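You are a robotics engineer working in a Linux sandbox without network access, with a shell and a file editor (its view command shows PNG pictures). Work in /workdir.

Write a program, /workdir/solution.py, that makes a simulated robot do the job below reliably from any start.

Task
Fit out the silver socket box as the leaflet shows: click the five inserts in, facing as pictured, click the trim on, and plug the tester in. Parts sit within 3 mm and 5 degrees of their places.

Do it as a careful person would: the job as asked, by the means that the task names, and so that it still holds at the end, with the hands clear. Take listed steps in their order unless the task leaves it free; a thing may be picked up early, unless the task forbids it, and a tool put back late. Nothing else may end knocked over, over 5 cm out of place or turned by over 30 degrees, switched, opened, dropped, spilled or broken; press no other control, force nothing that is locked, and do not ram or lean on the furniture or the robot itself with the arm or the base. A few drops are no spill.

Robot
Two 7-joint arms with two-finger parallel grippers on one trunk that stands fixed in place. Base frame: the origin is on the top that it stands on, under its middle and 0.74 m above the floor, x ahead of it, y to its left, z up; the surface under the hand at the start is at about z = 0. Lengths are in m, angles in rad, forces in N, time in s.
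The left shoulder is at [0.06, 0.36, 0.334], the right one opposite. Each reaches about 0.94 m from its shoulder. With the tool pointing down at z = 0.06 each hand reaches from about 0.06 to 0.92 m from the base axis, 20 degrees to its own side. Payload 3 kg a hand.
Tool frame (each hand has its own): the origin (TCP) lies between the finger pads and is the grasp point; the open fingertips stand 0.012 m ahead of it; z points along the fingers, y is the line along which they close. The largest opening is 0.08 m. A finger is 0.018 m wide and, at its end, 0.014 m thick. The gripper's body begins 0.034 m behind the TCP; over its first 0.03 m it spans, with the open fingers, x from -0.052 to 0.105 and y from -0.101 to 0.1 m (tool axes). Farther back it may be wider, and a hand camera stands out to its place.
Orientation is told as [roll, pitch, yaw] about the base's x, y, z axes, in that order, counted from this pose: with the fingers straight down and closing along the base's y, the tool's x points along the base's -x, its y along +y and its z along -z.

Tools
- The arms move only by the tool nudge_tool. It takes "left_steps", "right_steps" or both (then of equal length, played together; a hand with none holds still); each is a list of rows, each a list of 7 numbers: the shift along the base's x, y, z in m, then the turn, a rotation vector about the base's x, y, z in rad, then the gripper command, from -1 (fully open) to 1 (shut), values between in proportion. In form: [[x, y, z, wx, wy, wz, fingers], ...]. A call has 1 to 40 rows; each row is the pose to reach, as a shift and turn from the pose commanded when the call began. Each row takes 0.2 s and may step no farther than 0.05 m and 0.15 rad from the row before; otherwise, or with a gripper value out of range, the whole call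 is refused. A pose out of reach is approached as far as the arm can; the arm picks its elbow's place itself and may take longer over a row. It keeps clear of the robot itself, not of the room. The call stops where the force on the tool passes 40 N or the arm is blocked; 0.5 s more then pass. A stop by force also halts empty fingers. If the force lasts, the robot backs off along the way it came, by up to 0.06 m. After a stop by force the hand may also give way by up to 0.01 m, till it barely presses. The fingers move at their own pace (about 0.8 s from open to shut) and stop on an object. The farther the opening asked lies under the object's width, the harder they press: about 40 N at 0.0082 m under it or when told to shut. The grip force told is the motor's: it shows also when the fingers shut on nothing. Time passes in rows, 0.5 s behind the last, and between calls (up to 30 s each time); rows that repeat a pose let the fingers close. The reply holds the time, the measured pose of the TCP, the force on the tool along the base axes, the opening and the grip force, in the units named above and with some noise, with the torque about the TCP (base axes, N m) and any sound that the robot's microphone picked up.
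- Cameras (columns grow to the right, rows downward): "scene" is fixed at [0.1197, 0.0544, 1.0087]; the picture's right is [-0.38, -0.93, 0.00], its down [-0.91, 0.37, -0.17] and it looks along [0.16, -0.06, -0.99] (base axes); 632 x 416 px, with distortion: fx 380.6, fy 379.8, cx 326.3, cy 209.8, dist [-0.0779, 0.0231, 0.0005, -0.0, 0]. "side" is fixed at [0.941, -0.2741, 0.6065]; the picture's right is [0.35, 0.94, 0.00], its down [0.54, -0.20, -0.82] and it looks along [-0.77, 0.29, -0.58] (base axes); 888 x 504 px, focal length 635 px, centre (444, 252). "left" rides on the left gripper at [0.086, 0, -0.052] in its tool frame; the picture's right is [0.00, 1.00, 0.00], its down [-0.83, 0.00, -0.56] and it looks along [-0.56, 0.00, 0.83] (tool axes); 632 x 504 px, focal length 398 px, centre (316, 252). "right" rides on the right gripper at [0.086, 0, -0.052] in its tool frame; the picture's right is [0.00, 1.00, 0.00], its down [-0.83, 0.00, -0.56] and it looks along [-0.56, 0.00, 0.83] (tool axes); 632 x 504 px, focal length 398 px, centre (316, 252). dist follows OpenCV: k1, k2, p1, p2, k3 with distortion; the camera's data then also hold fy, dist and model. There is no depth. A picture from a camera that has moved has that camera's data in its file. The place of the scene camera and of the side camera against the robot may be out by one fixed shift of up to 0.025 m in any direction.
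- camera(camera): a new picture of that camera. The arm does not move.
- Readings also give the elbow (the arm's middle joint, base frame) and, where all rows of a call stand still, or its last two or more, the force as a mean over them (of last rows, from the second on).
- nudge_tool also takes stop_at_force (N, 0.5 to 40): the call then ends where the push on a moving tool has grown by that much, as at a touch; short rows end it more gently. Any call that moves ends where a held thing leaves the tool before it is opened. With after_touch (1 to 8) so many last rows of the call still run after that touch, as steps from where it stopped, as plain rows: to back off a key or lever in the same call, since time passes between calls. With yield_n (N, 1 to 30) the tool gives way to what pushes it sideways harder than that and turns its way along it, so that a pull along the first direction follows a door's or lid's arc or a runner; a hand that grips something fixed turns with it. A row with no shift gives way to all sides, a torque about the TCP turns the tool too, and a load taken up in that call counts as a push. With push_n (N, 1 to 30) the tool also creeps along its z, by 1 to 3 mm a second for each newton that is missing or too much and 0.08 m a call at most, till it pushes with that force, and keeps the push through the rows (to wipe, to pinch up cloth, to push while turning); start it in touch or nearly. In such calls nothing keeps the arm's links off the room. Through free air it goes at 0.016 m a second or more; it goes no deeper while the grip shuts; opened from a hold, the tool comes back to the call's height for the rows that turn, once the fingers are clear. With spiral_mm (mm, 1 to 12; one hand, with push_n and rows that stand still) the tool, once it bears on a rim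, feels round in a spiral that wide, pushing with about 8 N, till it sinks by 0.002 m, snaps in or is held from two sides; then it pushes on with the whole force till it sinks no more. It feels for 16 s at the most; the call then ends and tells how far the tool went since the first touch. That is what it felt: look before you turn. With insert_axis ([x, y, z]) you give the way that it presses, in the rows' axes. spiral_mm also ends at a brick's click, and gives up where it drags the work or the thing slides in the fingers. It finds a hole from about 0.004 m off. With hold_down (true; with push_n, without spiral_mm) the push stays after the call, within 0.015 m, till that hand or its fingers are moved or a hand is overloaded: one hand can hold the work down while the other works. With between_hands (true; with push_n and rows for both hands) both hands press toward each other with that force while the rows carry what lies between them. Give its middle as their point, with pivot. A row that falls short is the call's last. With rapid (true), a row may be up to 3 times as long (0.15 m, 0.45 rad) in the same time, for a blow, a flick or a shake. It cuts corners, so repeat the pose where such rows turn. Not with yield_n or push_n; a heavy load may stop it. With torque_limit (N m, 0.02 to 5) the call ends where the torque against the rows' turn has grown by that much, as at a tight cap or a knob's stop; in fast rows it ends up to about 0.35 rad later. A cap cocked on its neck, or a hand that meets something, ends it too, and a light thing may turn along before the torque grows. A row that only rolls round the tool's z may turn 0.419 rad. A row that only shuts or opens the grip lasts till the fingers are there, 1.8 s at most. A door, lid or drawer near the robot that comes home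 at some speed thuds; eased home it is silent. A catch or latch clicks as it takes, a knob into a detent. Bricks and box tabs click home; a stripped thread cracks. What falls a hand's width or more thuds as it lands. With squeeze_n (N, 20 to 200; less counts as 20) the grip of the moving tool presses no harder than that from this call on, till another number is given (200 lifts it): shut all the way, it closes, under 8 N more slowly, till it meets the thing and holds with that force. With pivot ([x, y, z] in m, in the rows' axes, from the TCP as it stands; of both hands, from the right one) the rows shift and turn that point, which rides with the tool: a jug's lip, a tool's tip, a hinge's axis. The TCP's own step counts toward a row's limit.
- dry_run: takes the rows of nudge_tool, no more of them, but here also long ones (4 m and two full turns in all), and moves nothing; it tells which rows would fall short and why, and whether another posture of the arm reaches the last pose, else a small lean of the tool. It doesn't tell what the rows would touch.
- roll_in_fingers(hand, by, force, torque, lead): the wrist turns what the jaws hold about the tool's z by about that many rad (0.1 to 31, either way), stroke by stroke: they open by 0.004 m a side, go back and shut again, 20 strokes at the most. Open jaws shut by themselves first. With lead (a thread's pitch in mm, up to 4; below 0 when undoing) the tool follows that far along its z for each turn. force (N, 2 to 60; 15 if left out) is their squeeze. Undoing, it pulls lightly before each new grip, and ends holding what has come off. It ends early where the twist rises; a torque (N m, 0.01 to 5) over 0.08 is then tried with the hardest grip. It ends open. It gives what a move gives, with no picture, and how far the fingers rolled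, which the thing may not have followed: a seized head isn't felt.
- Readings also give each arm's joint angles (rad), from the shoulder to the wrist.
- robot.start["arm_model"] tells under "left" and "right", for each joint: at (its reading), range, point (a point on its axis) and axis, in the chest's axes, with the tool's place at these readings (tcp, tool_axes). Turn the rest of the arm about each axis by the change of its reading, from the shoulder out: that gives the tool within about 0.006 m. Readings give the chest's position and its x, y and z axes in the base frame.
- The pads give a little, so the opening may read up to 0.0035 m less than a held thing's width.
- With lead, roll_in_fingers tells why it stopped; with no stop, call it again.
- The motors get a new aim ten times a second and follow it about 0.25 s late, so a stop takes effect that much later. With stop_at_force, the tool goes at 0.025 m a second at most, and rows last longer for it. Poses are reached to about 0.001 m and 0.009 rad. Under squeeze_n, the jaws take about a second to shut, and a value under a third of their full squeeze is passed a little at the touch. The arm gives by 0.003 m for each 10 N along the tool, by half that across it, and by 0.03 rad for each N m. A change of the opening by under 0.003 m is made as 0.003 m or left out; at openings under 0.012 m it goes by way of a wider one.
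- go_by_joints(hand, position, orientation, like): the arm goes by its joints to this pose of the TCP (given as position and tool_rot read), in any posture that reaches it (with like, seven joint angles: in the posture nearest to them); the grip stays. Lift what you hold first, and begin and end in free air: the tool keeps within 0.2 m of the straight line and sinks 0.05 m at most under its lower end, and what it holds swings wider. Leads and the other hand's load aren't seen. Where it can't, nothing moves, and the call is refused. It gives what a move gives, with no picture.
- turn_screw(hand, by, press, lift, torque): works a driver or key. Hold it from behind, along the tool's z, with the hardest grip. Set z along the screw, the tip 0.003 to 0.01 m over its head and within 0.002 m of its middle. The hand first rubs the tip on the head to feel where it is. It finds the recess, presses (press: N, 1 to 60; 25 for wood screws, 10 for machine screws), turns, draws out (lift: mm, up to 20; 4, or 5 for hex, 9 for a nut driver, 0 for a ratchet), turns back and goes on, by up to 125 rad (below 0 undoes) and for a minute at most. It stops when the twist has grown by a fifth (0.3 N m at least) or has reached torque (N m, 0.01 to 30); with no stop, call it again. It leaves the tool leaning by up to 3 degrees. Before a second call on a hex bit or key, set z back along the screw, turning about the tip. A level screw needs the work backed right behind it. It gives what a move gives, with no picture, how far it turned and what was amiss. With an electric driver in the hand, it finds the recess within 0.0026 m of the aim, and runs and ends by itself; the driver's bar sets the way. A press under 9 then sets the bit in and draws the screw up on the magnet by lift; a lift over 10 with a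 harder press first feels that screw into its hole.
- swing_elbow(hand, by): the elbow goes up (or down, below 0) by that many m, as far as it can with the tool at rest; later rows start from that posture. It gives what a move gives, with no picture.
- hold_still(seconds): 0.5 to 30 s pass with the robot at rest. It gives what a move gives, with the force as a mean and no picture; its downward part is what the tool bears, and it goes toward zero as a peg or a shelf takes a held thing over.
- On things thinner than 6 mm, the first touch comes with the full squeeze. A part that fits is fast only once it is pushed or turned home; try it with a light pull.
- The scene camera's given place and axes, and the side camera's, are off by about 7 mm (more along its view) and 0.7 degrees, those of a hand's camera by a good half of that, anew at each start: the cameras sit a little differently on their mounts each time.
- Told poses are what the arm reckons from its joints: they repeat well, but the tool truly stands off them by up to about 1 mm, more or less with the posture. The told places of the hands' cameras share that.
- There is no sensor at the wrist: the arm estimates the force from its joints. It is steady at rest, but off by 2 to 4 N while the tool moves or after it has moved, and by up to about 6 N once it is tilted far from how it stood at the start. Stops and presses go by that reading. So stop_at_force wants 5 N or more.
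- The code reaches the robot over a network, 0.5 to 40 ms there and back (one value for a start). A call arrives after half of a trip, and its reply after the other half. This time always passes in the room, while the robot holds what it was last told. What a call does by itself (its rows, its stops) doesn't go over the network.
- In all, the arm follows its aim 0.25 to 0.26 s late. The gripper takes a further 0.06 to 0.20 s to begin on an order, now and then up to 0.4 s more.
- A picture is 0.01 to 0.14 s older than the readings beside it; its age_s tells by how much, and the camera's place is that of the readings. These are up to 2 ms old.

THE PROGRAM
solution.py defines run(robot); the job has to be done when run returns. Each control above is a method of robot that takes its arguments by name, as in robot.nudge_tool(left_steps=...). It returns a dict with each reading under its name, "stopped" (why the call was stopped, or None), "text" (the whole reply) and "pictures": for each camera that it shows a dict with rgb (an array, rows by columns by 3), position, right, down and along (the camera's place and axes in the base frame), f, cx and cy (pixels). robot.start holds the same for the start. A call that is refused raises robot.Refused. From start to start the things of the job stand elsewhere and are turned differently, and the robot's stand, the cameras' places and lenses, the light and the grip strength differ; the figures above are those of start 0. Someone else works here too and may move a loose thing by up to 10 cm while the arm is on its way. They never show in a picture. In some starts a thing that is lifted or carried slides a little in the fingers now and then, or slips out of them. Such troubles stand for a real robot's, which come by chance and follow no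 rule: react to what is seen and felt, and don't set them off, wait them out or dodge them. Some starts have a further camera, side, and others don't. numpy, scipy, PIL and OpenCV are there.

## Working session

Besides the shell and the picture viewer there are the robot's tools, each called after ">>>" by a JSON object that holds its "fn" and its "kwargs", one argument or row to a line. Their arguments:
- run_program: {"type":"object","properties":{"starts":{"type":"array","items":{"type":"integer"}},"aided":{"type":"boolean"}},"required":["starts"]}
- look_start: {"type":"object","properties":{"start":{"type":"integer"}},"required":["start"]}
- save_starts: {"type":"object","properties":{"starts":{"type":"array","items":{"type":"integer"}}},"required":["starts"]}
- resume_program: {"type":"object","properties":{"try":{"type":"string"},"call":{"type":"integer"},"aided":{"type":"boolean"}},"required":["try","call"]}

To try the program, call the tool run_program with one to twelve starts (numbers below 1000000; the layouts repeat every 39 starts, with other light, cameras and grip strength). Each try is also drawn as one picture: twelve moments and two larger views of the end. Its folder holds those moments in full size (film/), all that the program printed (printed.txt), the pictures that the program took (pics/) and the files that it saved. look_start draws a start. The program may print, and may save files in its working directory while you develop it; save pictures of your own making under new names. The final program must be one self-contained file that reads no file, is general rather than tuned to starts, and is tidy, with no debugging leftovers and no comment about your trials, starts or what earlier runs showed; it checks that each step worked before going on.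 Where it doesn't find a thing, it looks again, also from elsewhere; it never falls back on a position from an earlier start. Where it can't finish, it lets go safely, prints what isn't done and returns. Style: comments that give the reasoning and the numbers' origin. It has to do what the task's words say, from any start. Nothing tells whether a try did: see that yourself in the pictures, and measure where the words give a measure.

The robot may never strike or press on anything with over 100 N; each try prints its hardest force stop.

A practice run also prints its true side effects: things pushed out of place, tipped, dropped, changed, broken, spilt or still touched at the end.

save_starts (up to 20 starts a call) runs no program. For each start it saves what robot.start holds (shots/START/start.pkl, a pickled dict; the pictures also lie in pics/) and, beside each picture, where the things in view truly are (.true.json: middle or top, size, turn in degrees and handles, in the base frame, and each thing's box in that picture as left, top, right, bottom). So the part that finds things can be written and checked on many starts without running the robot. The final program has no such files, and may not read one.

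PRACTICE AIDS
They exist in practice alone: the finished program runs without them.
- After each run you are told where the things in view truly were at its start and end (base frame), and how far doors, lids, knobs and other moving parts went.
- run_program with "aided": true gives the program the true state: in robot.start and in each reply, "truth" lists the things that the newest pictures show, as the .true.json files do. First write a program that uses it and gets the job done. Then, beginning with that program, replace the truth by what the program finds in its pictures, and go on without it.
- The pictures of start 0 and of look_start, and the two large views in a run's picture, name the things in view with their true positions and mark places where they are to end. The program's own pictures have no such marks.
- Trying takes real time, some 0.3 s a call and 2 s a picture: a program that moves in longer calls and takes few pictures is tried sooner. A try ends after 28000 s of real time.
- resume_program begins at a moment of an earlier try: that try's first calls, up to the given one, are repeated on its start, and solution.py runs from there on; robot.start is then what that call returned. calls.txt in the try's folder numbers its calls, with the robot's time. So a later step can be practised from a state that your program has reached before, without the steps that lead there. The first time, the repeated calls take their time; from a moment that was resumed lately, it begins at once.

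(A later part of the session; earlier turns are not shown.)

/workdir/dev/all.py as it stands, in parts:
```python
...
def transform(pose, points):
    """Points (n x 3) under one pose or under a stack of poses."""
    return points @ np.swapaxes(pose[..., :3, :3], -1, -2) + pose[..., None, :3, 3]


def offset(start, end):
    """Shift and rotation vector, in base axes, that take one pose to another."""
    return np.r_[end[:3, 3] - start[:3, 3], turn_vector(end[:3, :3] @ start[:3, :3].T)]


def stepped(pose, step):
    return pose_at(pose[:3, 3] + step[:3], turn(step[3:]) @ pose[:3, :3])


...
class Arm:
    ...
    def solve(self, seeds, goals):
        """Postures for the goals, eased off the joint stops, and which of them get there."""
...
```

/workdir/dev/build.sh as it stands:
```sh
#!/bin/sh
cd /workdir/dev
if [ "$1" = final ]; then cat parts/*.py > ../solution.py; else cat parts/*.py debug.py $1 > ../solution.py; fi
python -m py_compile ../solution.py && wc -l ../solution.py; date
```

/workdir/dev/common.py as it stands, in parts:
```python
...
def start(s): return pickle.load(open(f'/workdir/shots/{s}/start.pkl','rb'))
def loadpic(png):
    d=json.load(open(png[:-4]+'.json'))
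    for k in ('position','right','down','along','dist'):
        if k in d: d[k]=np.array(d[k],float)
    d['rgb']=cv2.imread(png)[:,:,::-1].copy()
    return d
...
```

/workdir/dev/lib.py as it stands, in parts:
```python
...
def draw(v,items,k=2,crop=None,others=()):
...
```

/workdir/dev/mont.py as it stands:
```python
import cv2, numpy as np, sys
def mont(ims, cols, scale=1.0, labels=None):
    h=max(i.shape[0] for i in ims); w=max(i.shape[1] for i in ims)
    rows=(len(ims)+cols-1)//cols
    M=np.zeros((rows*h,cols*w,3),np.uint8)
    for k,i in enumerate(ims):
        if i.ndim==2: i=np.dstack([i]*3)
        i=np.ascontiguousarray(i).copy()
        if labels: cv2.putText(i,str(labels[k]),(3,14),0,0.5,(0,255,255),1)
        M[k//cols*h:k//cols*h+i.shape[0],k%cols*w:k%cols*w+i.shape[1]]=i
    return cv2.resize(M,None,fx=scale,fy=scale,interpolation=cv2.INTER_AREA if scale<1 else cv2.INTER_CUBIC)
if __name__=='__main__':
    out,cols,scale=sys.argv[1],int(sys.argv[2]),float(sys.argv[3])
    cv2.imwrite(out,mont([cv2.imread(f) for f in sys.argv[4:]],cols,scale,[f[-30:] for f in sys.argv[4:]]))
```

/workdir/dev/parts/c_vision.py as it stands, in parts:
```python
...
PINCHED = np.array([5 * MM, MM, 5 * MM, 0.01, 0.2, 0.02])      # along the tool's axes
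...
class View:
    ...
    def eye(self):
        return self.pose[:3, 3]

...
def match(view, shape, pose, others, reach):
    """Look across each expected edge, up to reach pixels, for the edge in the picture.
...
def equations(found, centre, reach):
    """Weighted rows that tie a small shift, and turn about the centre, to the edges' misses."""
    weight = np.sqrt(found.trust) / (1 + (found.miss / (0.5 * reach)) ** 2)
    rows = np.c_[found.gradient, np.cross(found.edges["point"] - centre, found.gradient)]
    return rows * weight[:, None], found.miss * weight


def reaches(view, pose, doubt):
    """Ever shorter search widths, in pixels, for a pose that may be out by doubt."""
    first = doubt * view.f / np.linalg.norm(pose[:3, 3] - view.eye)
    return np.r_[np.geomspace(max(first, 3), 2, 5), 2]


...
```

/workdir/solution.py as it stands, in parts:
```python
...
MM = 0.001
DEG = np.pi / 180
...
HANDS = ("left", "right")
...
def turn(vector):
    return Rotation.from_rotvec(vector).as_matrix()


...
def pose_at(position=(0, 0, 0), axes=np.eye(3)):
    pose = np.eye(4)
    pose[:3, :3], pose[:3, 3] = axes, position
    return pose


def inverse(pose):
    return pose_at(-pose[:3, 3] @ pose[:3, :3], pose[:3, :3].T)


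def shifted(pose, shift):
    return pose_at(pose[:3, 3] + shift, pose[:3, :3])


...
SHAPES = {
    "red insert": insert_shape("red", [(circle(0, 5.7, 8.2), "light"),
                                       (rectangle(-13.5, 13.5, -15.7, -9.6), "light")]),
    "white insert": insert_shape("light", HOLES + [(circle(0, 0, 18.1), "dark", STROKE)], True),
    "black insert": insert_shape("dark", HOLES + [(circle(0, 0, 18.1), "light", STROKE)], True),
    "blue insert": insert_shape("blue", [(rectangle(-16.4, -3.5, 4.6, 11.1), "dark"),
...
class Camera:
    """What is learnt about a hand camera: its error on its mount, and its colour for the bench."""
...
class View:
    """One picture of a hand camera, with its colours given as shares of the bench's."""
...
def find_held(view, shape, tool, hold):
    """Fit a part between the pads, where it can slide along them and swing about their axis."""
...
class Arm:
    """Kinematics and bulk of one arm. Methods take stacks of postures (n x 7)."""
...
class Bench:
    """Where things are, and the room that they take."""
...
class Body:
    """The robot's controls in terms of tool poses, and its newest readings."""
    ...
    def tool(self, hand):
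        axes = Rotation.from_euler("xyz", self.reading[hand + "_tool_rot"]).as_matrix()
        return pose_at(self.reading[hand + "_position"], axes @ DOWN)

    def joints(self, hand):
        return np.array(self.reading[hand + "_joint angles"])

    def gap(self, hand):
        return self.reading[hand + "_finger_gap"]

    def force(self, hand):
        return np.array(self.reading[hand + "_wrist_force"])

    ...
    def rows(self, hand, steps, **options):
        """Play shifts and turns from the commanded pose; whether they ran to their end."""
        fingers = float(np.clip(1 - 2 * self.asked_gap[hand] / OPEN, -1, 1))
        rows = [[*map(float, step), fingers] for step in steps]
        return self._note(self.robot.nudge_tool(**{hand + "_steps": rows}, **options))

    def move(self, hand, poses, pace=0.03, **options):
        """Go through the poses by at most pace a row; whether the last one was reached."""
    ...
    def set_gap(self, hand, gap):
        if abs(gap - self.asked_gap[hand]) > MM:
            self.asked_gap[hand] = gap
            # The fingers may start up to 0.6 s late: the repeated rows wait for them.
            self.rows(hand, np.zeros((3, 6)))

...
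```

View /workdir/runs/010_start1/film.png

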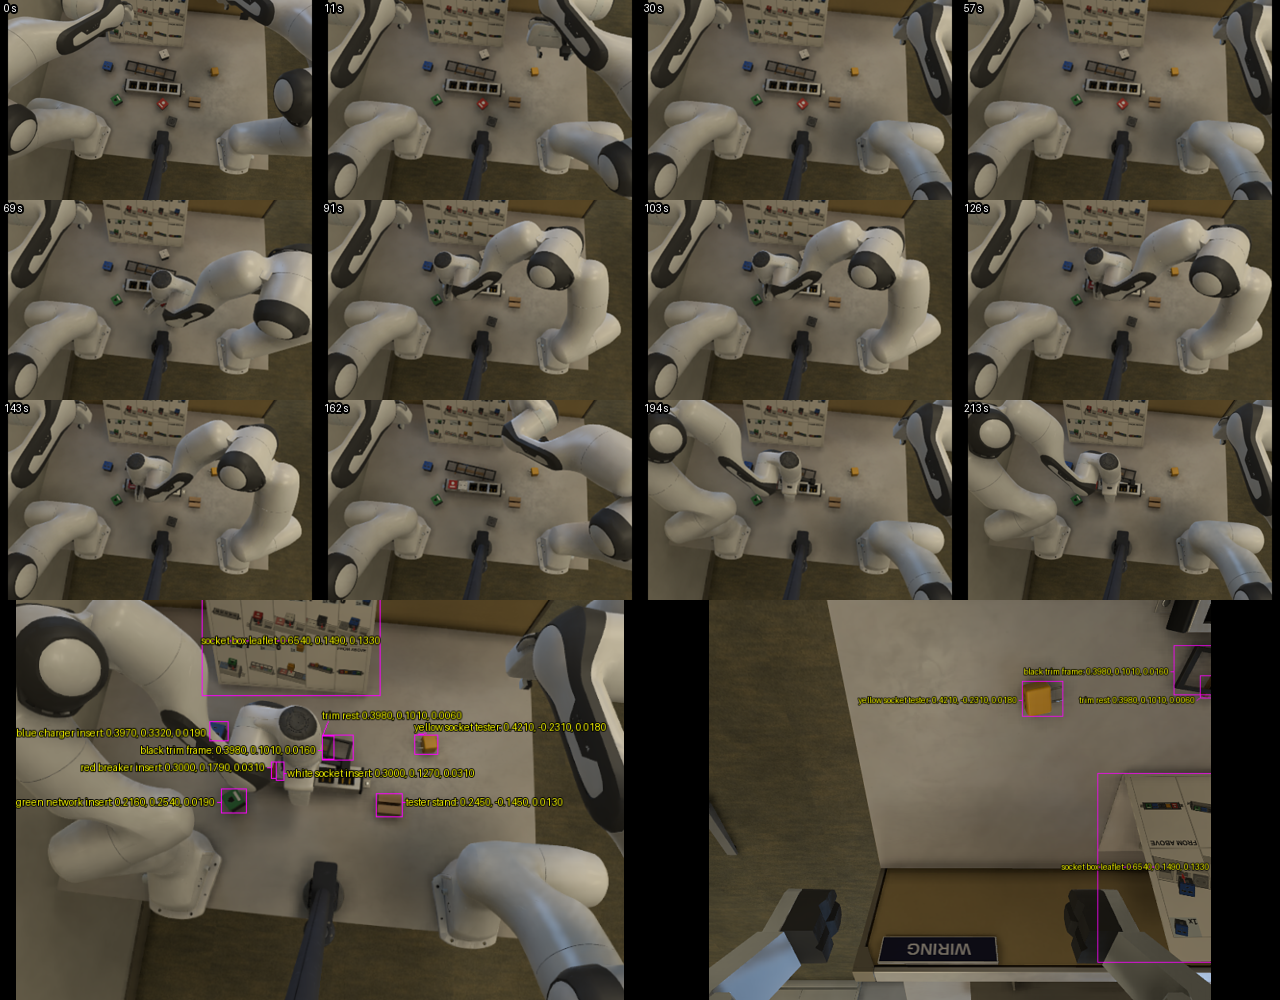

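```bash
cd /workdir/dev; grep -n -A22 '#131 ' ../runs/010_start1/log.txt | cut -c1-200; cat > exp2.py <<'EOF'

def run(robot):
    np.set_printoptions(precision=2,suppress=True,linewidth=200)
    B=Body(robot);h='left';B.asked_gap[h]=.02
    def show(tag):
        r=B.reading
        print(tag,r['t'],B.tool(h)[:3,3]*1000,B.force(h),B.gap(h),r.get('heard'),(r['stopped'] or '')[8:90],[t['centre'][2] for t in r.get('truth',[]) if 'black s' in t['name']])
    show('start');print(B.joints(h))
    T=B.tool(h)
    B.move(h,[shifted(T,-.014*Z)],MM,stop_at_force=32);show('press')
    B.move(h,[shifted(T,.05*Z)],.015);show('up')
    B.move(h,[shifted(T,.05*Z)],.015);show('up')
    B.move(h,[T],.005);show('down')
    B.move(h,[shifted(T,-.014*Z)],MM,stop_at_force=32);show('press')
    B.move(h,[shifted(T,.05*Z)],.015);show('up')
EOF
cat parts/*.py exp2.py > ../solution.py
```

```text
249:  #131 t195 nudge l [299.5  75.4  82.9] [-0.4 -1.  90. ] F [ 0.4 -0.6  0.4] gap 44.2   
250-  #132 t196 nudge l [300.1  75.5  82.6] [ 0.  -0.4 90.5] F [0.9 0.4 0.4] gap 44.2   
251-       true black socket insert (0.3, 0.075, 0.064, 90.0, 1)
252-  #133 t196 nudge l [300.3  75.5  82.6] [-0.2 -0.6 90.3] F [1.  0.2 0.1] gap 44.2   
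253-  #134 t200 nudge l [300.7  75.1  57. ] [-0.2 -0.6 90.3] F [0.5 0.3 2.4] gap 44.2   
254-       true black socket insert (0.3, 0.075, 0.038, 90.0, 1)
255-  #135 t202 nudge l [300.7  75.1  56.9] [-0.2 -0.6 90.3] F [0.5 0.3 2.7] gap 53.2   
256-       true black socket insert (0.3, 0.075, 0.032, 90.0, 0)
257-  #136 t203 nudge l [300.4  74.8 117.4] [-0.2 -0.6 90.3] F [0.6 0.1 0.2] gap 53.2   
258-  #137 t204 go_by l [300.3  74.5 112.7] [-0.2 -0.2 90.3] F [-0.2  1.3  1. ] gap 53.2   dq 0.02
259-  #138 t206 nudge l [300.3  74.5 112.6] [-0.2 -0.2 90.3] F [-0.3  1.3  1. ] gap 20.2   
260-  #139 t210 nudge l [300.5  75.   65.9] [-0.2 -0.1 90.3] F [0.7 0.1 1.9] gap 20.2   
261-  #140 t212 nudge l [300.2  75.8  63.6] [-0.2 -0.3 90.2] F [1.3 0.1 1.3] gap 20.2 stopped in row 8 (left hand): the force on the tool passed its limit at 113 N (the readings are from after the sto
262-       true black socket insert (0.3, 0.075, 0.031, 90.0, 0)
263-  #141 t213 nudge l [299.7  75.3  63. ] [-0.1 -0.3 90.2] F [ 1.8  0.4 -0.1] gap 20.2 stopped in row 1 (left hand): the force on the tool passed its limit at 70 N (the readings are from after the s
264-TROUBLE the left arm has no clear way
265-TROUBLE the left arm has no clear way
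266-TROUBLE the left arm has no clear way
267-TROUBLE the left arm has no clear way
268-TROUBLE the left arm has no clear way
269-TROUBLE the left arm has no clear way
270-TROUBLE the left arm has no clear way
271-TROUBLE the left arm has no clear way
```

>>> {"fn": "resume_program", "kwargs": {
  "try": "010_start1",
  "call": 139,
  "aided": true
}}

```text
start 1: the program ran to its end; ended at 218 s after 6 calls; force stops 3, the hardest at 116 N; side effects: none; picture: runs/011_start1/film.png
truly, at the start (base frame, m): red breaker insert middle [0.217, 0.018, 0.019], turned -131.0 degrees; white socket insert middle [0.494, 0.037, 0.019], turned 27.0 degrees; black socket insert middle [0.131, -0.037, 0.019], turned 167.0 degrees; blue charger insert middle [0.397, 0.332, 0.019], turned 81.0 degrees; green network insert middle [0.216, 0.254, 0.019], turned -141.0 degrees; black trim frame middle [0.398, 0.101, 0.016], turned -98.0 degrees; yellow socket tester middle [0.421, -0.231, 0.018], turned 12.0 degrees; socket box leaflet middle [0.654, 0.149, 0.133], turned -89.0 degrees; trim rest middle [0.398, 0.101, 0.006], turned -98.0 degrees
truly, at the end (base frame, m): red breaker insert middle [0.3, 0.179, 0.031], turned -90.0 degrees; white socket insert middle [0.3, 0.127, 0.031], turned 90.0 degrees; black socket insert middle [0.3, 0.075, 0.031], turned 90.0 degrees; blue charger insert middle [0.397, 0.332, 0.019], turned 81.0 degrees; green network insert middle [0.216, 0.254, 0.019], turned -141.0 degrees; black trim frame middle [0.398, 0.101, 0.016], turned -98.0 degrees; yellow socket tester middle [0.421, -0.231, 0.018], turned 12.0 degrees; trim rest middle [0.398, 0.101, 0.006], turned -98.0 degrees; tester stand middle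 [0.245, -0.145, 0.013], turned -90.0 degrees; socket box leaflet middle [0.654, 0.149, 0.133], turned -89.0 degrees
start 209.5 [300.6  75.   65.8] [0.7 0.1 1.9] 0.0202 None  [0.032]
[-0.51  0.52  1.14  2.69 -1.17  0.52 -3.02]
press 211.4 [300.   75.3  62.6] [ 1.3  4.5 10.9] 0.0202 snap in row 7 (left hand): the force on the tool passed its limit at 116 N (the reading [0.031]
up 212.0 [299.9  75.4  63.1] [ 0.1 -0.8  3.1] 0.0202 None in row 1 (left hand): the force on the tool passed its limit at 73 N (the readings [0.031]
up 212.6 [299.8  75.4  62.9] [ 1.5 -0.4  2.2] 0.0202 None in row 1 (left hand): the force on the tool passed its limit at 40 N (the readings [0.031]
down 213.3 [301.   75.7  65.6] [ 0.5 -0.3 -0.1] 0.0202 None  [0.031]
press 216.3 [300.8  75.   62.8] [1.  0.6 0.5] 0.0202 None in row 12 (left hand): the force on the tool changed by as much as was asked; the  [0.031]
up 217.7 [300.1  74.5 115.4] [ 1.   0.4 -0.5] 0.0202 None  [0.031]
```

```bash
cd /workdir/dev; grep -n 'HEARD' ../runs/010_start1/log.txt | cut -c1-200; python -c "
from common import *
print(start(1)['arm_model']['left']['range'])"
cat > exp_head.py <<'EOF'

def run(robot):
    np.set_printoptions(precision=2,suppress=True,linewidth=200)
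    B=Body(robot);h='left';B.asked_gap[h]=B.gap(h)
    def show(tag):
        r=B.reading
        print(tag,r['t'],B.tool(h)[:3,3]*1000,B.force(h),B.gap(h),r.get('heard'),(r['stopped'] or '')[8:90],[t['centre'][2] for t in r.get('truth',[]) if 'black s' in t['name']])
    T=B.tool(h)
EOF
cat > exp2.py <<'EOF'
    B.rows(h,[[0,0,-.002,0,0,0]])
    for k in range(24):
        B.rows(h,[[0,0,-.0004,0,0,0]]);show('press')
        if B.clicks: break
    B.rows(h,np.zeros((1,6)));show('still')
    B.move(h,[shifted(T,.05*Z)],.015);show('up')
EOF
cat parts/*.py exp_head.py exp2.py > ../solution.py
```

```text
131:  #61 t103 nudge r [300.2 178.2  61.9] [ 0.   0.  90.4] F [ -4.6 -13.3  25.3] gap 32.2  HEARD snap 
197:  #98 t156 nudge r [300.1 126.7  62.1] [ 0.   0.1 90.2] F [ -4.2 -10.   26.1] gap 19.9  HEARD snap 
261:  #140 t212 nudge l [300.2  75.8  63.6] [-0.2 -0.3 90.2] F [1.3 0.1 1.3] gap 20.2 stopped in row 8 (left hand): the force on the tool passed its limit at 113 N (the readings are from after the sto
[[-2.86234, 2.86234], [-1.72788, 1.72788], [-2.86234, 2.86234], [0.10472, 3.03687], [-2.86234, 2.86234], [-0.57596, 3.12414], [-3.64774, 2.07694]]
```

>>> {"fn": "resume_program", "kwargs": {
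  "try": "010_start1",
  "call": 139,
  "aided": true
}}

```text
start 1: the program ran to its end; ended at 224 s after 18 calls; force stops 0; side effects: none; picture: runs/012_start1/film.png
truly, at the start (base frame, m): red breaker insert middle [0.217, 0.018, 0.019], turned -131.0 degrees; white socket insert middle [0.494, 0.037, 0.019], turned 27.0 degrees; black socket insert middle [0.131, -0.037, 0.019], turned 167.0 degrees; blue charger insert middle [0.397, 0.332, 0.019], turned 81.0 degrees; green network insert middle [0.216, 0.254, 0.019], turned -141.0 degrees; black trim frame middle [0.398, 0.101, 0.016], turned -98.0 degrees; yellow socket tester middle [0.421, -0.231, 0.018], turned 12.0 degrees; socket box leaflet middle [0.654, 0.149, 0.133], turned -89.0 degrees; trim rest middle [0.398, 0.101, 0.006], turned -98.0 degrees
truly, at the end (base frame, m): red breaker insert middle [0.3, 0.179, 0.031], turned -90.0 degrees; white socket insert middle [0.3, 0.127, 0.031], turned 90.0 degrees; black socket insert middle [0.3, 0.075, 0.031], turned 90.0 degrees; blue charger insert middle [0.397, 0.332, 0.019], turned 81.0 degrees; green network insert middle [0.216, 0.254, 0.019], turned -141.0 degrees; black trim frame middle [0.398, 0.101, 0.016], turned -98.0 degrees; yellow socket tester middle [0.421, -0.231, 0.018], turned 12.0 degrees; trim rest middle [0.398, 0.101, 0.006], turned -98.0 degrees; tester stand middle [0.245, -0.145, 0.013], turned -90.0 degrees; socket box leaflet middle [0.654, 0.149, 0.133], turned -89.0 degrees
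press 211.0 [300.   75.1  63.9] [-0.7 -0.4  2.8] 0.0202 None  [0.032]
press 211.7 [300.   75.   63.8] [-0.9  0.3  7.4] 0.0202 None  [0.032]
press 212.5 [300.   74.9  63.8] [-0.5  0.1  5.8] 0.0202 None  [0.032]
press 213.2 [300.1  74.8  63.7] [-1.2  0.8  9.9] 0.0202 None  [0.032]
press 213.9 [300.1  74.8  63.7] [-1.   0.9  9.9] 0.0202 None  [0.032]
press 214.7 [300.1  74.8  63.7] [-1.1  1.  10.1] 0.0202 None  [0.032]
press 215.4 [300.1  74.8  63.7] [-1.4  2.2 14.1] 0.0202 None  [0.032]
press 216.2 [300.1  74.8  63.7] [-1.4  2.2 14. ] 0.0202 None  [0.032]
press 216.9 [300.1  74.8  63.7] [-1.5  2.2 13.9] 0.0202 None  [0.032]
press 217.7 [300.1  74.8  63.6] [-1.7  3.2 17.7] 0.0202 None  [0.032]
press 218.4 [300.1  74.8  63.6] [-1.9  3.2 17.7] 0.0202 None  [0.032]
press 219.2 [300.2  74.8  63.6] [-2.1  3.9 21.5] 0.0202 None  [0.032]
press 219.9 [300.2  74.8  63.6] [-2.1  4.  21.4] 0.0202 None  [0.032]
press 220.7 [300.2  74.8  63.6] [-2.   3.8 21.3] 0.0202 None  [0.032]
press 221.5 [299.9  75.2  62.5] [-1.8  3.6 21.2] 0.0202 snap  [0.031]
still 222.2 [299.9  75.2  62.5] [-2.   4.2 21.7] 0.0202 None  [0.031]
up 223.6 [300.7  74.6 110.6] [-1.1 -0.1 -0.7] 0.0202 None  [0.031]
```

```bash
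cd /workdir/dev; cat > exp2.py <<'EOF'
    B.set_gap(h,.053)
    G=pose_at([*T[:2,3],.042+.0128+.002],T[:3,:3])
    B.move(h,[G],.002,stop_at_force=8);show('down')
    B.set_gap(h,0);show('grip')
    B.move(h,[shifted(G,-.014*Z)],.5*MM,stop_at_force=32);show('press')
    for k in range(3): B.rows(h,np.zeros((1,6)));show('still')
EOF
cat parts/*.py exp_head.py exp2.py > ../solution.py
```

```text
(no output)
```

>>> {"fn": "resume_program", "kwargs": {
  "try": "010_start1",
  "call": 139,
  "aided": true
}}

```text
start 1: the program ran to its end; ended at 221 s after 7 calls; force stops 0; side effects: power black is still touched; picture: runs/013_start1/film.png
truly, at the start (base frame, m): red breaker insert middle [0.217, 0.018, 0.019], turned -131.0 degrees; white socket insert middle [0.494, 0.037, 0.019], turned 27.0 degrees; black socket insert middle [0.131, -0.037, 0.019], turned 167.0 degrees; blue charger insert middle [0.397, 0.332, 0.019], turned 81.0 degrees; green network insert middle [0.216, 0.254, 0.019], turned -141.0 degrees; black trim frame middle [0.398, 0.101, 0.016], turned -98.0 degrees; yellow socket tester middle [0.421, -0.231, 0.018], turned 12.0 degrees; socket box leaflet middle [0.654, 0.149, 0.133], turned -89.0 degrees; trim rest middle [0.398, 0.101, 0.006], turned -98.0 degrees
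truly, at the end (base frame, m): red breaker insert middle [0.3, 0.179, 0.031], turned -90.0 degrees; white socket insert middle [0.3, 0.127, 0.031], turned 90.0 degrees; black socket insert middle [0.3, 0.075, 0.031], turned 90.0 degrees; blue charger insert middle [0.397, 0.332, 0.019], turned 81.0 degrees; green network insert middle [0.216, 0.254, 0.019], turned -141.0 degrees; black trim frame middle [0.398, 0.101, 0.016], turned -98.0 degrees; yellow socket tester middle [0.421, -0.231, 0.018], turned 12.0 degrees; trim rest middle [0.398, 0.101, 0.006], turned -98.0 degrees; tester stand middle [0.245, -0.145, 0.013], turned -90.0 degrees; socket box leaflet middle [0.654, 0.149, 0.133], turned -89.0 degrees
down 212.6 [301.   74.8  56.6] [ 1.4 -0.5  2.6] 0.0532 None  [0.032]
grip 214.1 [300.8  74.7  56.8] [ 1.5 -0.3  2.2] 0.0437 None  [0.032]
press 218.7 [300.7  74.7  55.7] [ 0.1 -0.8  1.9] 0.0437 snap in row 20 (left hand): the force on the tool changed by as much as was asked; the  [0.031]
still 219.4 [300.7  74.7  55.7] [ 0.5 -0.5  1.8] 0.0437 None  [0.031]
still 220.2 [300.7  74.7  55.7] [ 0.4 -0.7  1.8] 0.0437 None  [0.031]
still 220.9 [300.7  74.7  55.7] [ 0.2 -0.5  1.9] 0.0437 None  [0.031]
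```

```bash
cd /workdir/dev; cat > exp2.py <<'EOF'
    R=T[:3,:3]@turn(15*DEG*Y)
    tip=min([R@np.array([s*.009,0,.012]) for s in (1,-1)],key=lambda p:p[2])
    G=pose_at(np.array([*T[:2,3],.055])-tip,R)
    B.move(h,[shifted(G,.003*Z),G],.002,stop_at_force=8);show('down')
    B.move(h,[shifted(G,-.018*Z)],.5*MM,stop_at_force=32);show('press')
    for k in range(3): B.rows(h,np.zeros((1,6)));show('still')
EOF
cat parts/*.py exp_head.py exp2.py > ../solution.py
```

```text
(no output)
```

>>> {"fn": "resume_program", "kwargs": {
  "try": "010_start1",
  "call": 139,
  "aided": true
}}

```text
start 1: the program ran to its end; ended at 220 s after 5 calls; force stops 0; side effects: power black is still touched; picture: runs/014_start1/film.png
truly, at the start (base frame, m): red breaker insert middle [0.217, 0.018, 0.019], turned -131.0 degrees; white socket insert middle [0.494, 0.037, 0.019], turned 27.0 degrees; black socket insert middle [0.131, -0.037, 0.019], turned 167.0 degrees; blue charger insert middle [0.397, 0.332, 0.019], turned 81.0 degrees; green network insert middle [0.216, 0.254, 0.019], turned -141.0 degrees; black trim frame middle [0.398, 0.101, 0.016], turned -98.0 degrees; yellow socket tester middle [0.421, -0.231, 0.018], turned 12.0 degrees; socket box leaflet middle [0.654, 0.149, 0.133], turned -89.0 degrees; trim rest middle [0.398, 0.101, 0.006], turned -98.0 degrees
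truly, at the end (base frame, m): red breaker insert middle [0.3, 0.179, 0.031], turned -90.0 degrees; white socket insert middle [0.3, 0.127, 0.031], turned 90.0 degrees; black socket insert middle [0.3, 0.075, 0.031], turned 90.0 degrees; blue charger insert middle [0.397, 0.332, 0.019], turned 81.0 degrees; green network insert middle [0.216, 0.254, 0.019], turned -141.0 degrees; black trim frame middle [0.398, 0.101, 0.016], turned -98.0 degrees; yellow socket tester middle [0.421, -0.231, 0.018], turned 12.0 degrees; trim rest middle [0.398, 0.101, 0.006], turned -98.0 degrees; tester stand middle [0.245, -0.145, 0.013], turned -90.0 degrees; socket box leaflet middle [0.654, 0.149, 0.133], turned -89.0 degrees
down 211.4 [299.8  68.9  69.1] [0.  0.4 0.9] 0.0202 None  [0.032]
press 217.2 [300.   69.7  64.5] [-1.4  4.   9. ] 0.0202 snap in row 26 (left hand): the force on the tool changed by as much as was asked; the  [0.031]
still 218.0 [299.   69.4  64.6] [ 0.4 -0.8  2.5] 0.0202 None  [0.031]
still 218.7 [299.   69.4  64.6] [ 0.2 -0.8  2.3] 0.0202 None  [0.031]
still 219.5 [299.   69.4  64.6] [ 0.1 -0.6  2.3] 0.0202 None  [0.031]
```

```bash
cd /workdir/dev; cp exp2.py exp_tilt.py; cat > exp2.py <<'EOF'
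    B.set_gap(h,.053)
    G=pose_at([*T[:2,3],.042+.0128+.002],T[:3,:3])
    B.move(h,[G],.002,stop_at_force=8);show('down')
    B.set_gap(h,0);show('grip')
    B.rows(h,[[0,0,-d*MM,0,0,0] for d in np.r_[1,2,3,4,np.linspace(5,10,36)]]);show('press')
    B.rows(h,[[0,0,.008,0,0,0]]);show('relax')
    B.rows(h,[[0,0,.001,0,0,0],[0,0,.002,0,0,0],[0,0,.003,0,0,0]]);show('pull')
EOF
cat parts/*.py exp_head.py exp2.py > ../solution.py
```

```text
(no output)
```

>>> {"fn": "resume_program", "kwargs": {
  "try": "010_start1",
  "call": 139,
  "aided": true
}}

```text
start 1: the program ran to its end; ended at 225 s after 6 calls; force stops 0; side effects: power black is still touched; picture: runs/015_start1/film.png
truly, at the start (base frame, m): red breaker insert middle [0.217, 0.018, 0.019], turned -131.0 degrees; white socket insert middle [0.494, 0.037, 0.019], turned 27.0 degrees; black socket insert middle [0.131, -0.037, 0.019], turned 167.0 degrees; blue charger insert middle [0.397, 0.332, 0.019], turned 81.0 degrees; green network insert middle [0.216, 0.254, 0.019], turned -141.0 degrees; black trim frame middle [0.398, 0.101, 0.016], turned -98.0 degrees; yellow socket tester middle [0.421, -0.231, 0.018], turned 12.0 degrees; socket box leaflet middle [0.654, 0.149, 0.133], turned -89.0 degrees; trim rest middle [0.398, 0.101, 0.006], turned -98.0 degrees
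truly, at the end (base frame, m): red breaker insert middle [0.3, 0.179, 0.031], turned -90.0 degrees; white socket insert middle [0.3, 0.127, 0.031], turned 90.0 degrees; black socket insert middle [0.3, 0.075, 0.031], turned 90.0 degrees; blue charger insert middle [0.397, 0.332, 0.019], turned 81.0 degrees; green network insert middle [0.216, 0.254, 0.019], turned -141.0 degrees; black trim frame middle [0.398, 0.101, 0.016], turned -98.0 degrees; yellow socket tester middle [0.421, -0.231, 0.018], turned 12.0 degrees; trim rest middle [0.398, 0.101, 0.006], turned -98.0 degrees; tester stand middle [0.245, -0.145, 0.013], turned -90.0 degrees; socket box leaflet middle [0.654, 0.149, 0.133], turned -89.0 degrees
down 212.6 [301.   74.8  56.6] [ 1.4 -0.5  2.6] 0.0532 None  [0.032]
grip 214.1 [300.8  74.7  56.8] [ 1.5 -0.3  2.2] 0.0437 None  [0.032]
press 222.7 [300.7  74.7  55.6] [-1.1  7.7 35.4] 0.0437 snap  [0.031]
relax 223.4 [300.7  74.7  55.6] [0.9 1.3 6.1] 0.0437 None  [0.031]
pull 224.6 [300.7  74.7  55.6] [ 1.6 -0.8  0.6] 0.0437 None  [0.031]
```

```bash
cd /workdir/dev; head -4 exp_tilt.py > exp2.py; cat >> exp2.py <<'EOF'
    B.rows(h,[[0,0,-d*MM,0,0,0] for d in np.r_[1.5,3,4.5,6,np.linspace(7,13,36)]]);show('press')
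    B.rows(h,[[0,0,.008,0,0,0]]);show('relax')
EOF
cat parts/*.py exp_head.py exp2.py > ../solution.py
```

```text
(no output)
```

>>> {"fn": "resume_program", "kwargs": {
  "try": "010_start1",
  "call": 139,
  "aided": true
}}

```text
start 1: the program ran to its end; ended at 221 s after 3 calls; force stops 0; side effects: power black is still touched; picture: runs/016_start1/film.png
truly, at the start (base frame, m): red breaker insert middle [0.217, 0.018, 0.019], turned -131.0 degrees; white socket insert middle [0.494, 0.037, 0.019], turned 27.0 degrees; black socket insert middle [0.131, -0.037, 0.019], turned 167.0 degrees; blue charger insert middle [0.397, 0.332, 0.019], turned 81.0 degrees; green network insert middle [0.216, 0.254, 0.019], turned -141.0 degrees; black trim frame middle [0.398, 0.101, 0.016], turned -98.0 degrees; yellow socket tester middle [0.421, -0.231, 0.018], turned 12.0 degrees; socket box leaflet middle [0.654, 0.149, 0.133], turned -89.0 degrees; trim rest middle [0.398, 0.101, 0.006], turned -98.0 degrees
truly, at the end (base frame, m): red breaker insert middle [0.3, 0.179, 0.031], turned -90.0 degrees; white socket insert middle [0.3, 0.127, 0.031], turned 90.0 degrees; black socket insert middle [0.3, 0.075, 0.031], turned 90.0 degrees; blue charger insert middle [0.397, 0.332, 0.019], turned 81.0 degrees; green network insert middle [0.216, 0.254, 0.019], turned -141.0 degrees; black trim frame middle [0.398, 0.101, 0.016], turned -98.0 degrees; yellow socket tester middle [0.421, -0.231, 0.018], turned 12.0 degrees; trim rest middle [0.398, 0.101, 0.006], turned -98.0 degrees; tester stand middle [0.245, -0.145, 0.013], turned -90.0 degrees; socket box leaflet middle [0.654, 0.149, 0.133], turned -89.0 degrees
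down 211.4 [299.8  68.9  69.1] [0.  0.4 0.9] 0.0202 None  [0.032]
press 220.0 [299.9  69.3  64.4] [ 2.4  2.5 32. ] 0.0199 snap  [0.031]
relax 220.7 [299.9  69.3  64.5] [ 1.3 -0.1  5.8] 0.0199 None  [0.031]
```

```bash
cd /workdir/dev
cat >> lib.py <<'EOF'
def runviews(run):
    d=glob.glob(f'/workdir/runs/{run}*')[0];L=pickle.load(open(d+'/views.pkl','rb'))
    fs=[f for f in sorted(glob.glob(d+'/pics/*.png'),key=lambda f:int(f.split('/')[-1].split('_')[0])) if '/000_' not in f]
    return {l[0]:(f,l) for f,l in zip(fs[-len(L):],L)}
def getview(RV,n,s=0):
    f,(k,h,tool,gap,mount,grey,poses,leaf,rest,fitted,q)=RV[n];c=Camera();c.mount=mount;c.grey=grey
    v=View(loadpic(f),c,tool,gap);v.tool=tool;v.hand=h;v.q=q;v.fitted=fitted;v.file=f;v.gap=gap
    S=start(s);arms={h:Arm(S['arm_model'][h],pose_at(S['chest position'])) for h in HANDS}
    b=Bench([a.shoulder for a in arms.values()]);b.poses=dict(poses);b.leaflet=leaf;b.rest=rest;v.bench=b;v.arms=arms
    return v
def pp(T): return None if T is None else np.round(np.r_[T[:3,3]*1000,Rotation.from_matrix(T[:3,:3]).as_euler('xyz')/DEG],1)
EOF
grep -B1 find_held ../runs/010_start1/log.txt | grep -v '^--' | paste - - | cut -c1-120
cat > t3.py <<'EOF'
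from lib import *
RV=runviews('010');ims=[]
for n,ks in (('red insert',[36,40]),('white insert',[k for k in RV if 70<k<90][0:3:2]),('black insert',[k for k in RV if 112<k<133][0:3:2])):
    hold=None
    for k in ks:
        v=getview(RV,k,1)
        if hold is None: hold=inverse(v.bench.poses[n])@v.tool
        f=find_held(v,SHAPES[n],v.tool,hold);print(k,n,f.score,pp(inverse(v.tool)@f.pose))
        ims.append(draw(v,[(n,f.pose)],2)[:520,370:890])
cv2.imwrite('../v/a.png',np.vstack([np.hstack(ims[::2]),np.hstack(ims[1::2])]))
EOF
python t3.py
```

```text
  #36 camera right	find_held red insert 0.65 d[ 0.6 -0.5 -1.  -0.2  3.2  0.3] (0.3s)
  #38 camera right	find_held red insert 0.66 d[ 0.1 -0.5  0.1 -0.1  0.2 -0.4] (0.3s)
  #40 camera right	find_held red insert 0.80 d[-0.1 -0.1 -0.   0.2 -2.6  0.3] (0.0s)
  #50 camera right	find_held red insert 0.78 d[-0.3  0.4  0.2  0.1  0.   0. ] (0.0s)
  #72 camera right	find_held white insert 0.58 d[-0.3 -0.7  0.3  0.   0.4  0.2] (0.3s)
  #74 camera right	find_held white insert 0.60 d[ 0.3 -0.3 -0.1 -0.   0.1  0.2] (0.3s)
  #76 camera right	find_held white insert 0.58 d[ 0.1  0.5 -0.2 -0.2 -0.1 -0.1] (0.3s)
  #79 camera right	find_held white insert 0.53 d[ 0.2 -0.2 -0.3  0.   0.2 -0.2] (0.3s)
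  #87 camera right	find_held white insert 0.53 d[-0.1  0.1  0.2 -0.1 -0.2  0.1] (0.3s)
  #89 camera right	find_held white insert 0.56 d[-0.3  0.  -0.  -0.1 -0.   0.1] (0.3s)
  #112 camera left	find_held black insert 0.79 d[ 0.2  0.1 -0.1 -0.2  0.6  0. ] (0.0s)
  #114 camera left	find_held black insert 0.81 d[ 0.1 -0.1 -0.4 -0.1 -0.4 -0.1] (0.0s)
  #116 camera left	find_held black insert 0.78 d[ 0.5  0.2  0.6 -0.   0.7 -0. ] (0.0s)
  #126 camera left	find_held black insert 0.78 d[-0.3 -0.2  0.1  0.  -0.1  0.1] (0.0s)
36 red insert 0.6445288652307012 [  0.5  -0.6  16.9 180.    3.2   0.4]
40 red insert 0.7903997820083728 [  0.6  -1.1  17.  180.    0.7   0.3]
72 white insert 0.5783594058763483 [  -0.3   -0.7   18.3 -179.9    0.4    0.2]
76 white insert 0.575381428411824 [  0.1  -0.6  18.  179.8   0.4   0.2]
114 black insert 0.02486952515494233 [-22.5   0.5  81.2 179.9 -12.7   0.1]
126 black insert 0.1936410698345907 [ 25.4   0.1  78.3 179.9  13.1  -0.1]
```

View /workdir/v/a.png

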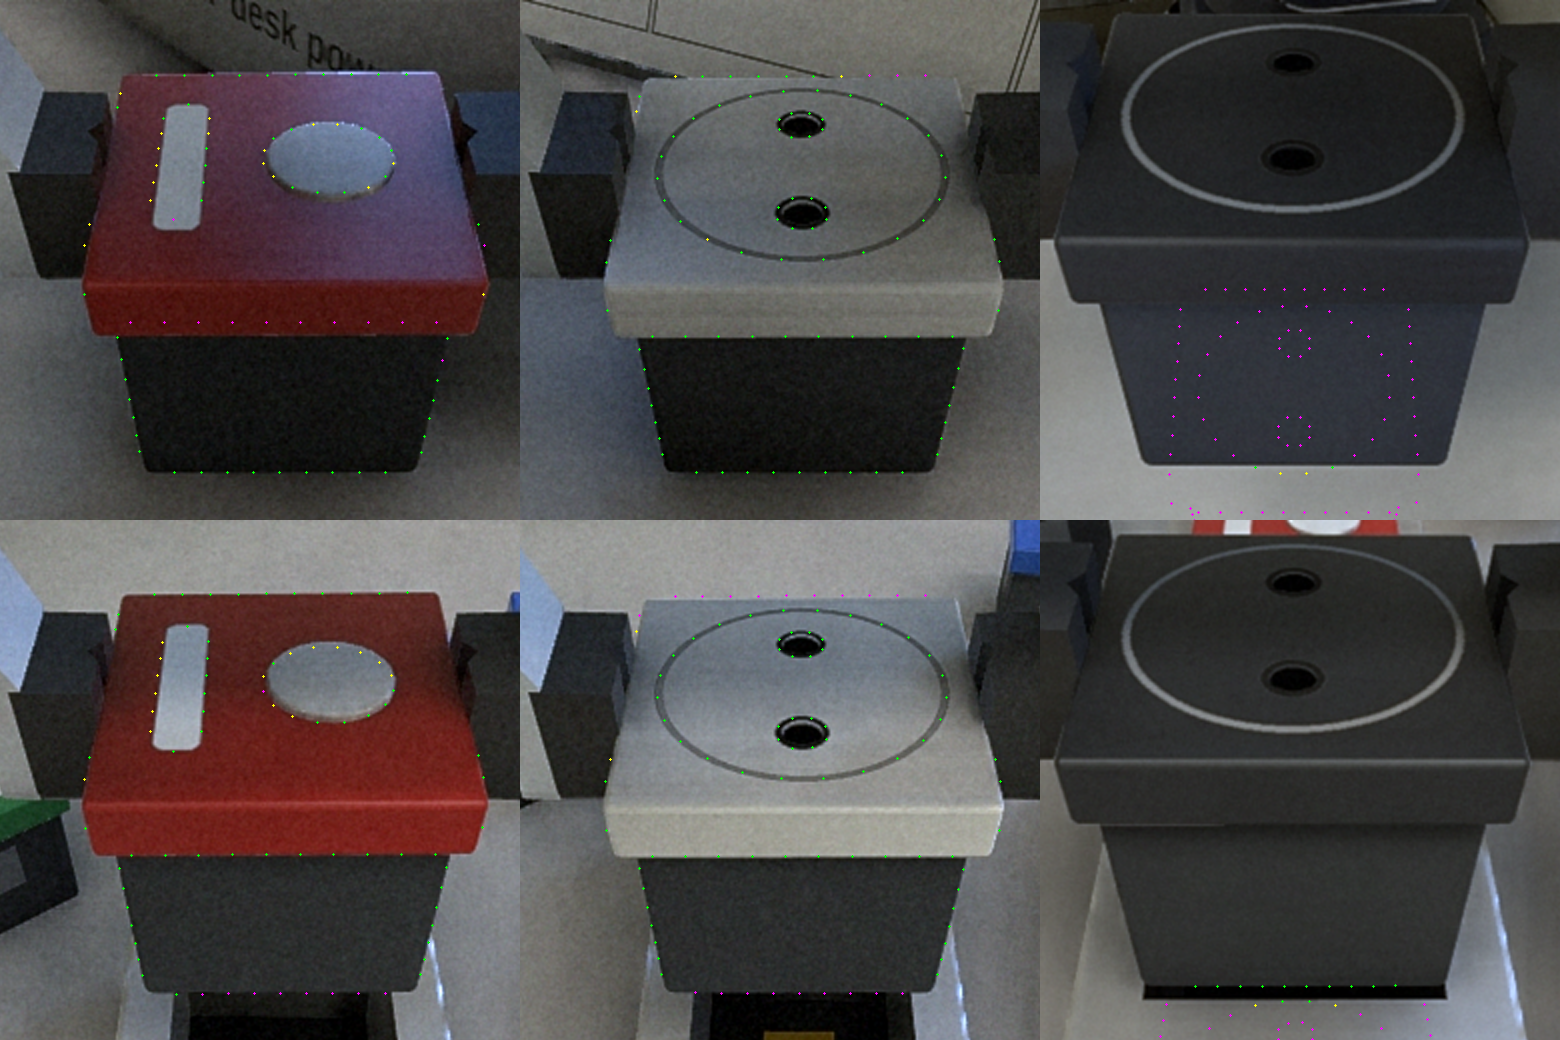

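```bash
cd /workdir/dev; cat > t3.py <<'EOF'
from lib import *
RV=runviews('010');ims=[];n='red insert'
v=getview(RV,36,1);sh=SHAPES[n];guess=pose=v.bench.poses[n];prior=np.kron(np.eye(2),v.tool[:3,:3].T)/PINCHED[:,None]
np.set_printoptions(precision=1)
for reach in reaches(v,pose,3*MM):
    m=match(v,sh,pose,(),reach);print(reach,pp(inverse(v.tool)@pose));print(np.round(m.miss).astype(int)[:60])
    rows,wanted=map(np.concatenate,zip((prior,prior@offset(pose,guess)),equations(m,pose[:3,3],reach)))
    pose=stepped(pose,np.linalg.solve(rows.T@rows,rows.T@wanted))
print(transform(inverse(pose),m.edges['point'])[:30]*1000)
EOF
python t3.py
```

```text
9.945193949898236 [   0.2    0.2   17.9 -179.7    0.     0.1]
[-2 -3 -1 -2 -2 -1 -1 -1 -1 -2 -1 -1 -4  4  3 -2  3 -1 -1  0  0  0  1  1  1  1  1 -1 -1 -1 -1  0  0  0  0  0 -2 -2 -2 -2 -2 -2 -2  3  3  3  3  3  2  3 -6 -4 -1  1  5  6  5  4  3  2]
6.659895914095428 [   0.4   -0.5   17.4 -179.9    0.7    0.1]
[ 0 -1 -1  1  0  1  1  1  0  1  1  1  1  0 -1  0  0 -2 -1 -1 -1 -1  0  0  0  0  0  0  0  0  0  0  0  0  0  0  0  0  0  0  0  0  1  0  0  0  0  0  3  0 -2 -2 -2 -1  2  3  3  3  3  2]
4.459864112256838 [   0.4   -0.5   17.4 -179.9    0.7    0.1]
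[ 0 -1 -1  1  1  1  1  1  0  1  1  1  1  0 -1 -1  0 -1 -1 -1 -1 -1  0  0  0  0  0  0  0  0  0  0  0  0  0  0  0  0  0  0  0  0  1  0  0  0  0  0  3 -1 -2 -2 -2 -2  2  3  3  3  3  2]
2.9865914056853637 [   0.4   -0.5   17.5 -180.     0.7    0.1]
[ 0 -1 -1  1  0  1  1  0  0  1  0  1  0  0 -1  0  0 -1 -1 -1 -1  0  0  0  0  0  0  0  0  0  0  0  0  0  0  0  0  0  0  0  0  0  1  0  0  0  0  0  0  0 -2 -3 -2 -1  2  3  3  3  3  2]
2.0 [   0.3   -0.5   17.5 -180.     0.6    0.1]
[ 0 -1 -1  0  0  0  0  0  0  0  0  0  0  0  0  0  0 -1 -1 -1 -1  0  0  0  0  0  0  0  0  0  0  0  0  0  0  0  0  0  0  0  0  0  1  0  0  0  1  0  0  0 -3 -3 -2 -1  2 -3 -2 -2 -2  2]
2.0 [   0.3   -0.4   17.6 -180.     0.5    0. ]
[ 0 -1 -1  0  0  0  0  0  0  0  0  0  0  0  0  0  0 -1 -1 -1 -1  0  0  0  0  0  0  0  0  0  0  0  0  0  0  0  0  0  0  0  0  0  0  1  1  0  1  0  0  0 -3  0 -2 -1  2 -3 -2 -2 -2  2]
[[-17.8 -22.4  18.5]
 [ 13.8 -22.4  18.5]
 [ 17.7 -22.4  18.5]
 [ 22.2 -17.7  11.2]
 [ 22.2 -13.8  11.2]
 [ 22.2  -9.9  11.2]
 [ 22.2  -5.9  11.2]
 [ 22.2  -2.   11.2]
 [ 22.2   2.   11.2]
 [ 22.2   5.9  11.2]
 [ 22.3   9.9  11.2]
 [ 22.3  13.8  11.2]
 [ 22.3  17.8  11.2]
 [ 21.9 -22.5  15. ]
 [ 17.8  22.5  18.5]
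 [ 13.8  22.5  18.5]
 [ 22.   22.5  15. ]
 [-22.1  17.8  18.9]
 [-22.1  13.8  18.9]
 [-22.1   9.9  18.9]
 [-22.1   5.9  18.9]
 [-22.1   2.   18.9]
 [-22.1  -1.9  18.9]
 [-22.1  -5.9  18.9]
 [-22.1  -9.8  18.9]
 [-22.1 -13.8  18.9]
 [-22.1 -17.7  18.9]
 [ 20.1 -15.6 -18.7]
 [ 20.1 -11.7 -18.7]
 [ 20.1  -7.8 -18.7]]
```

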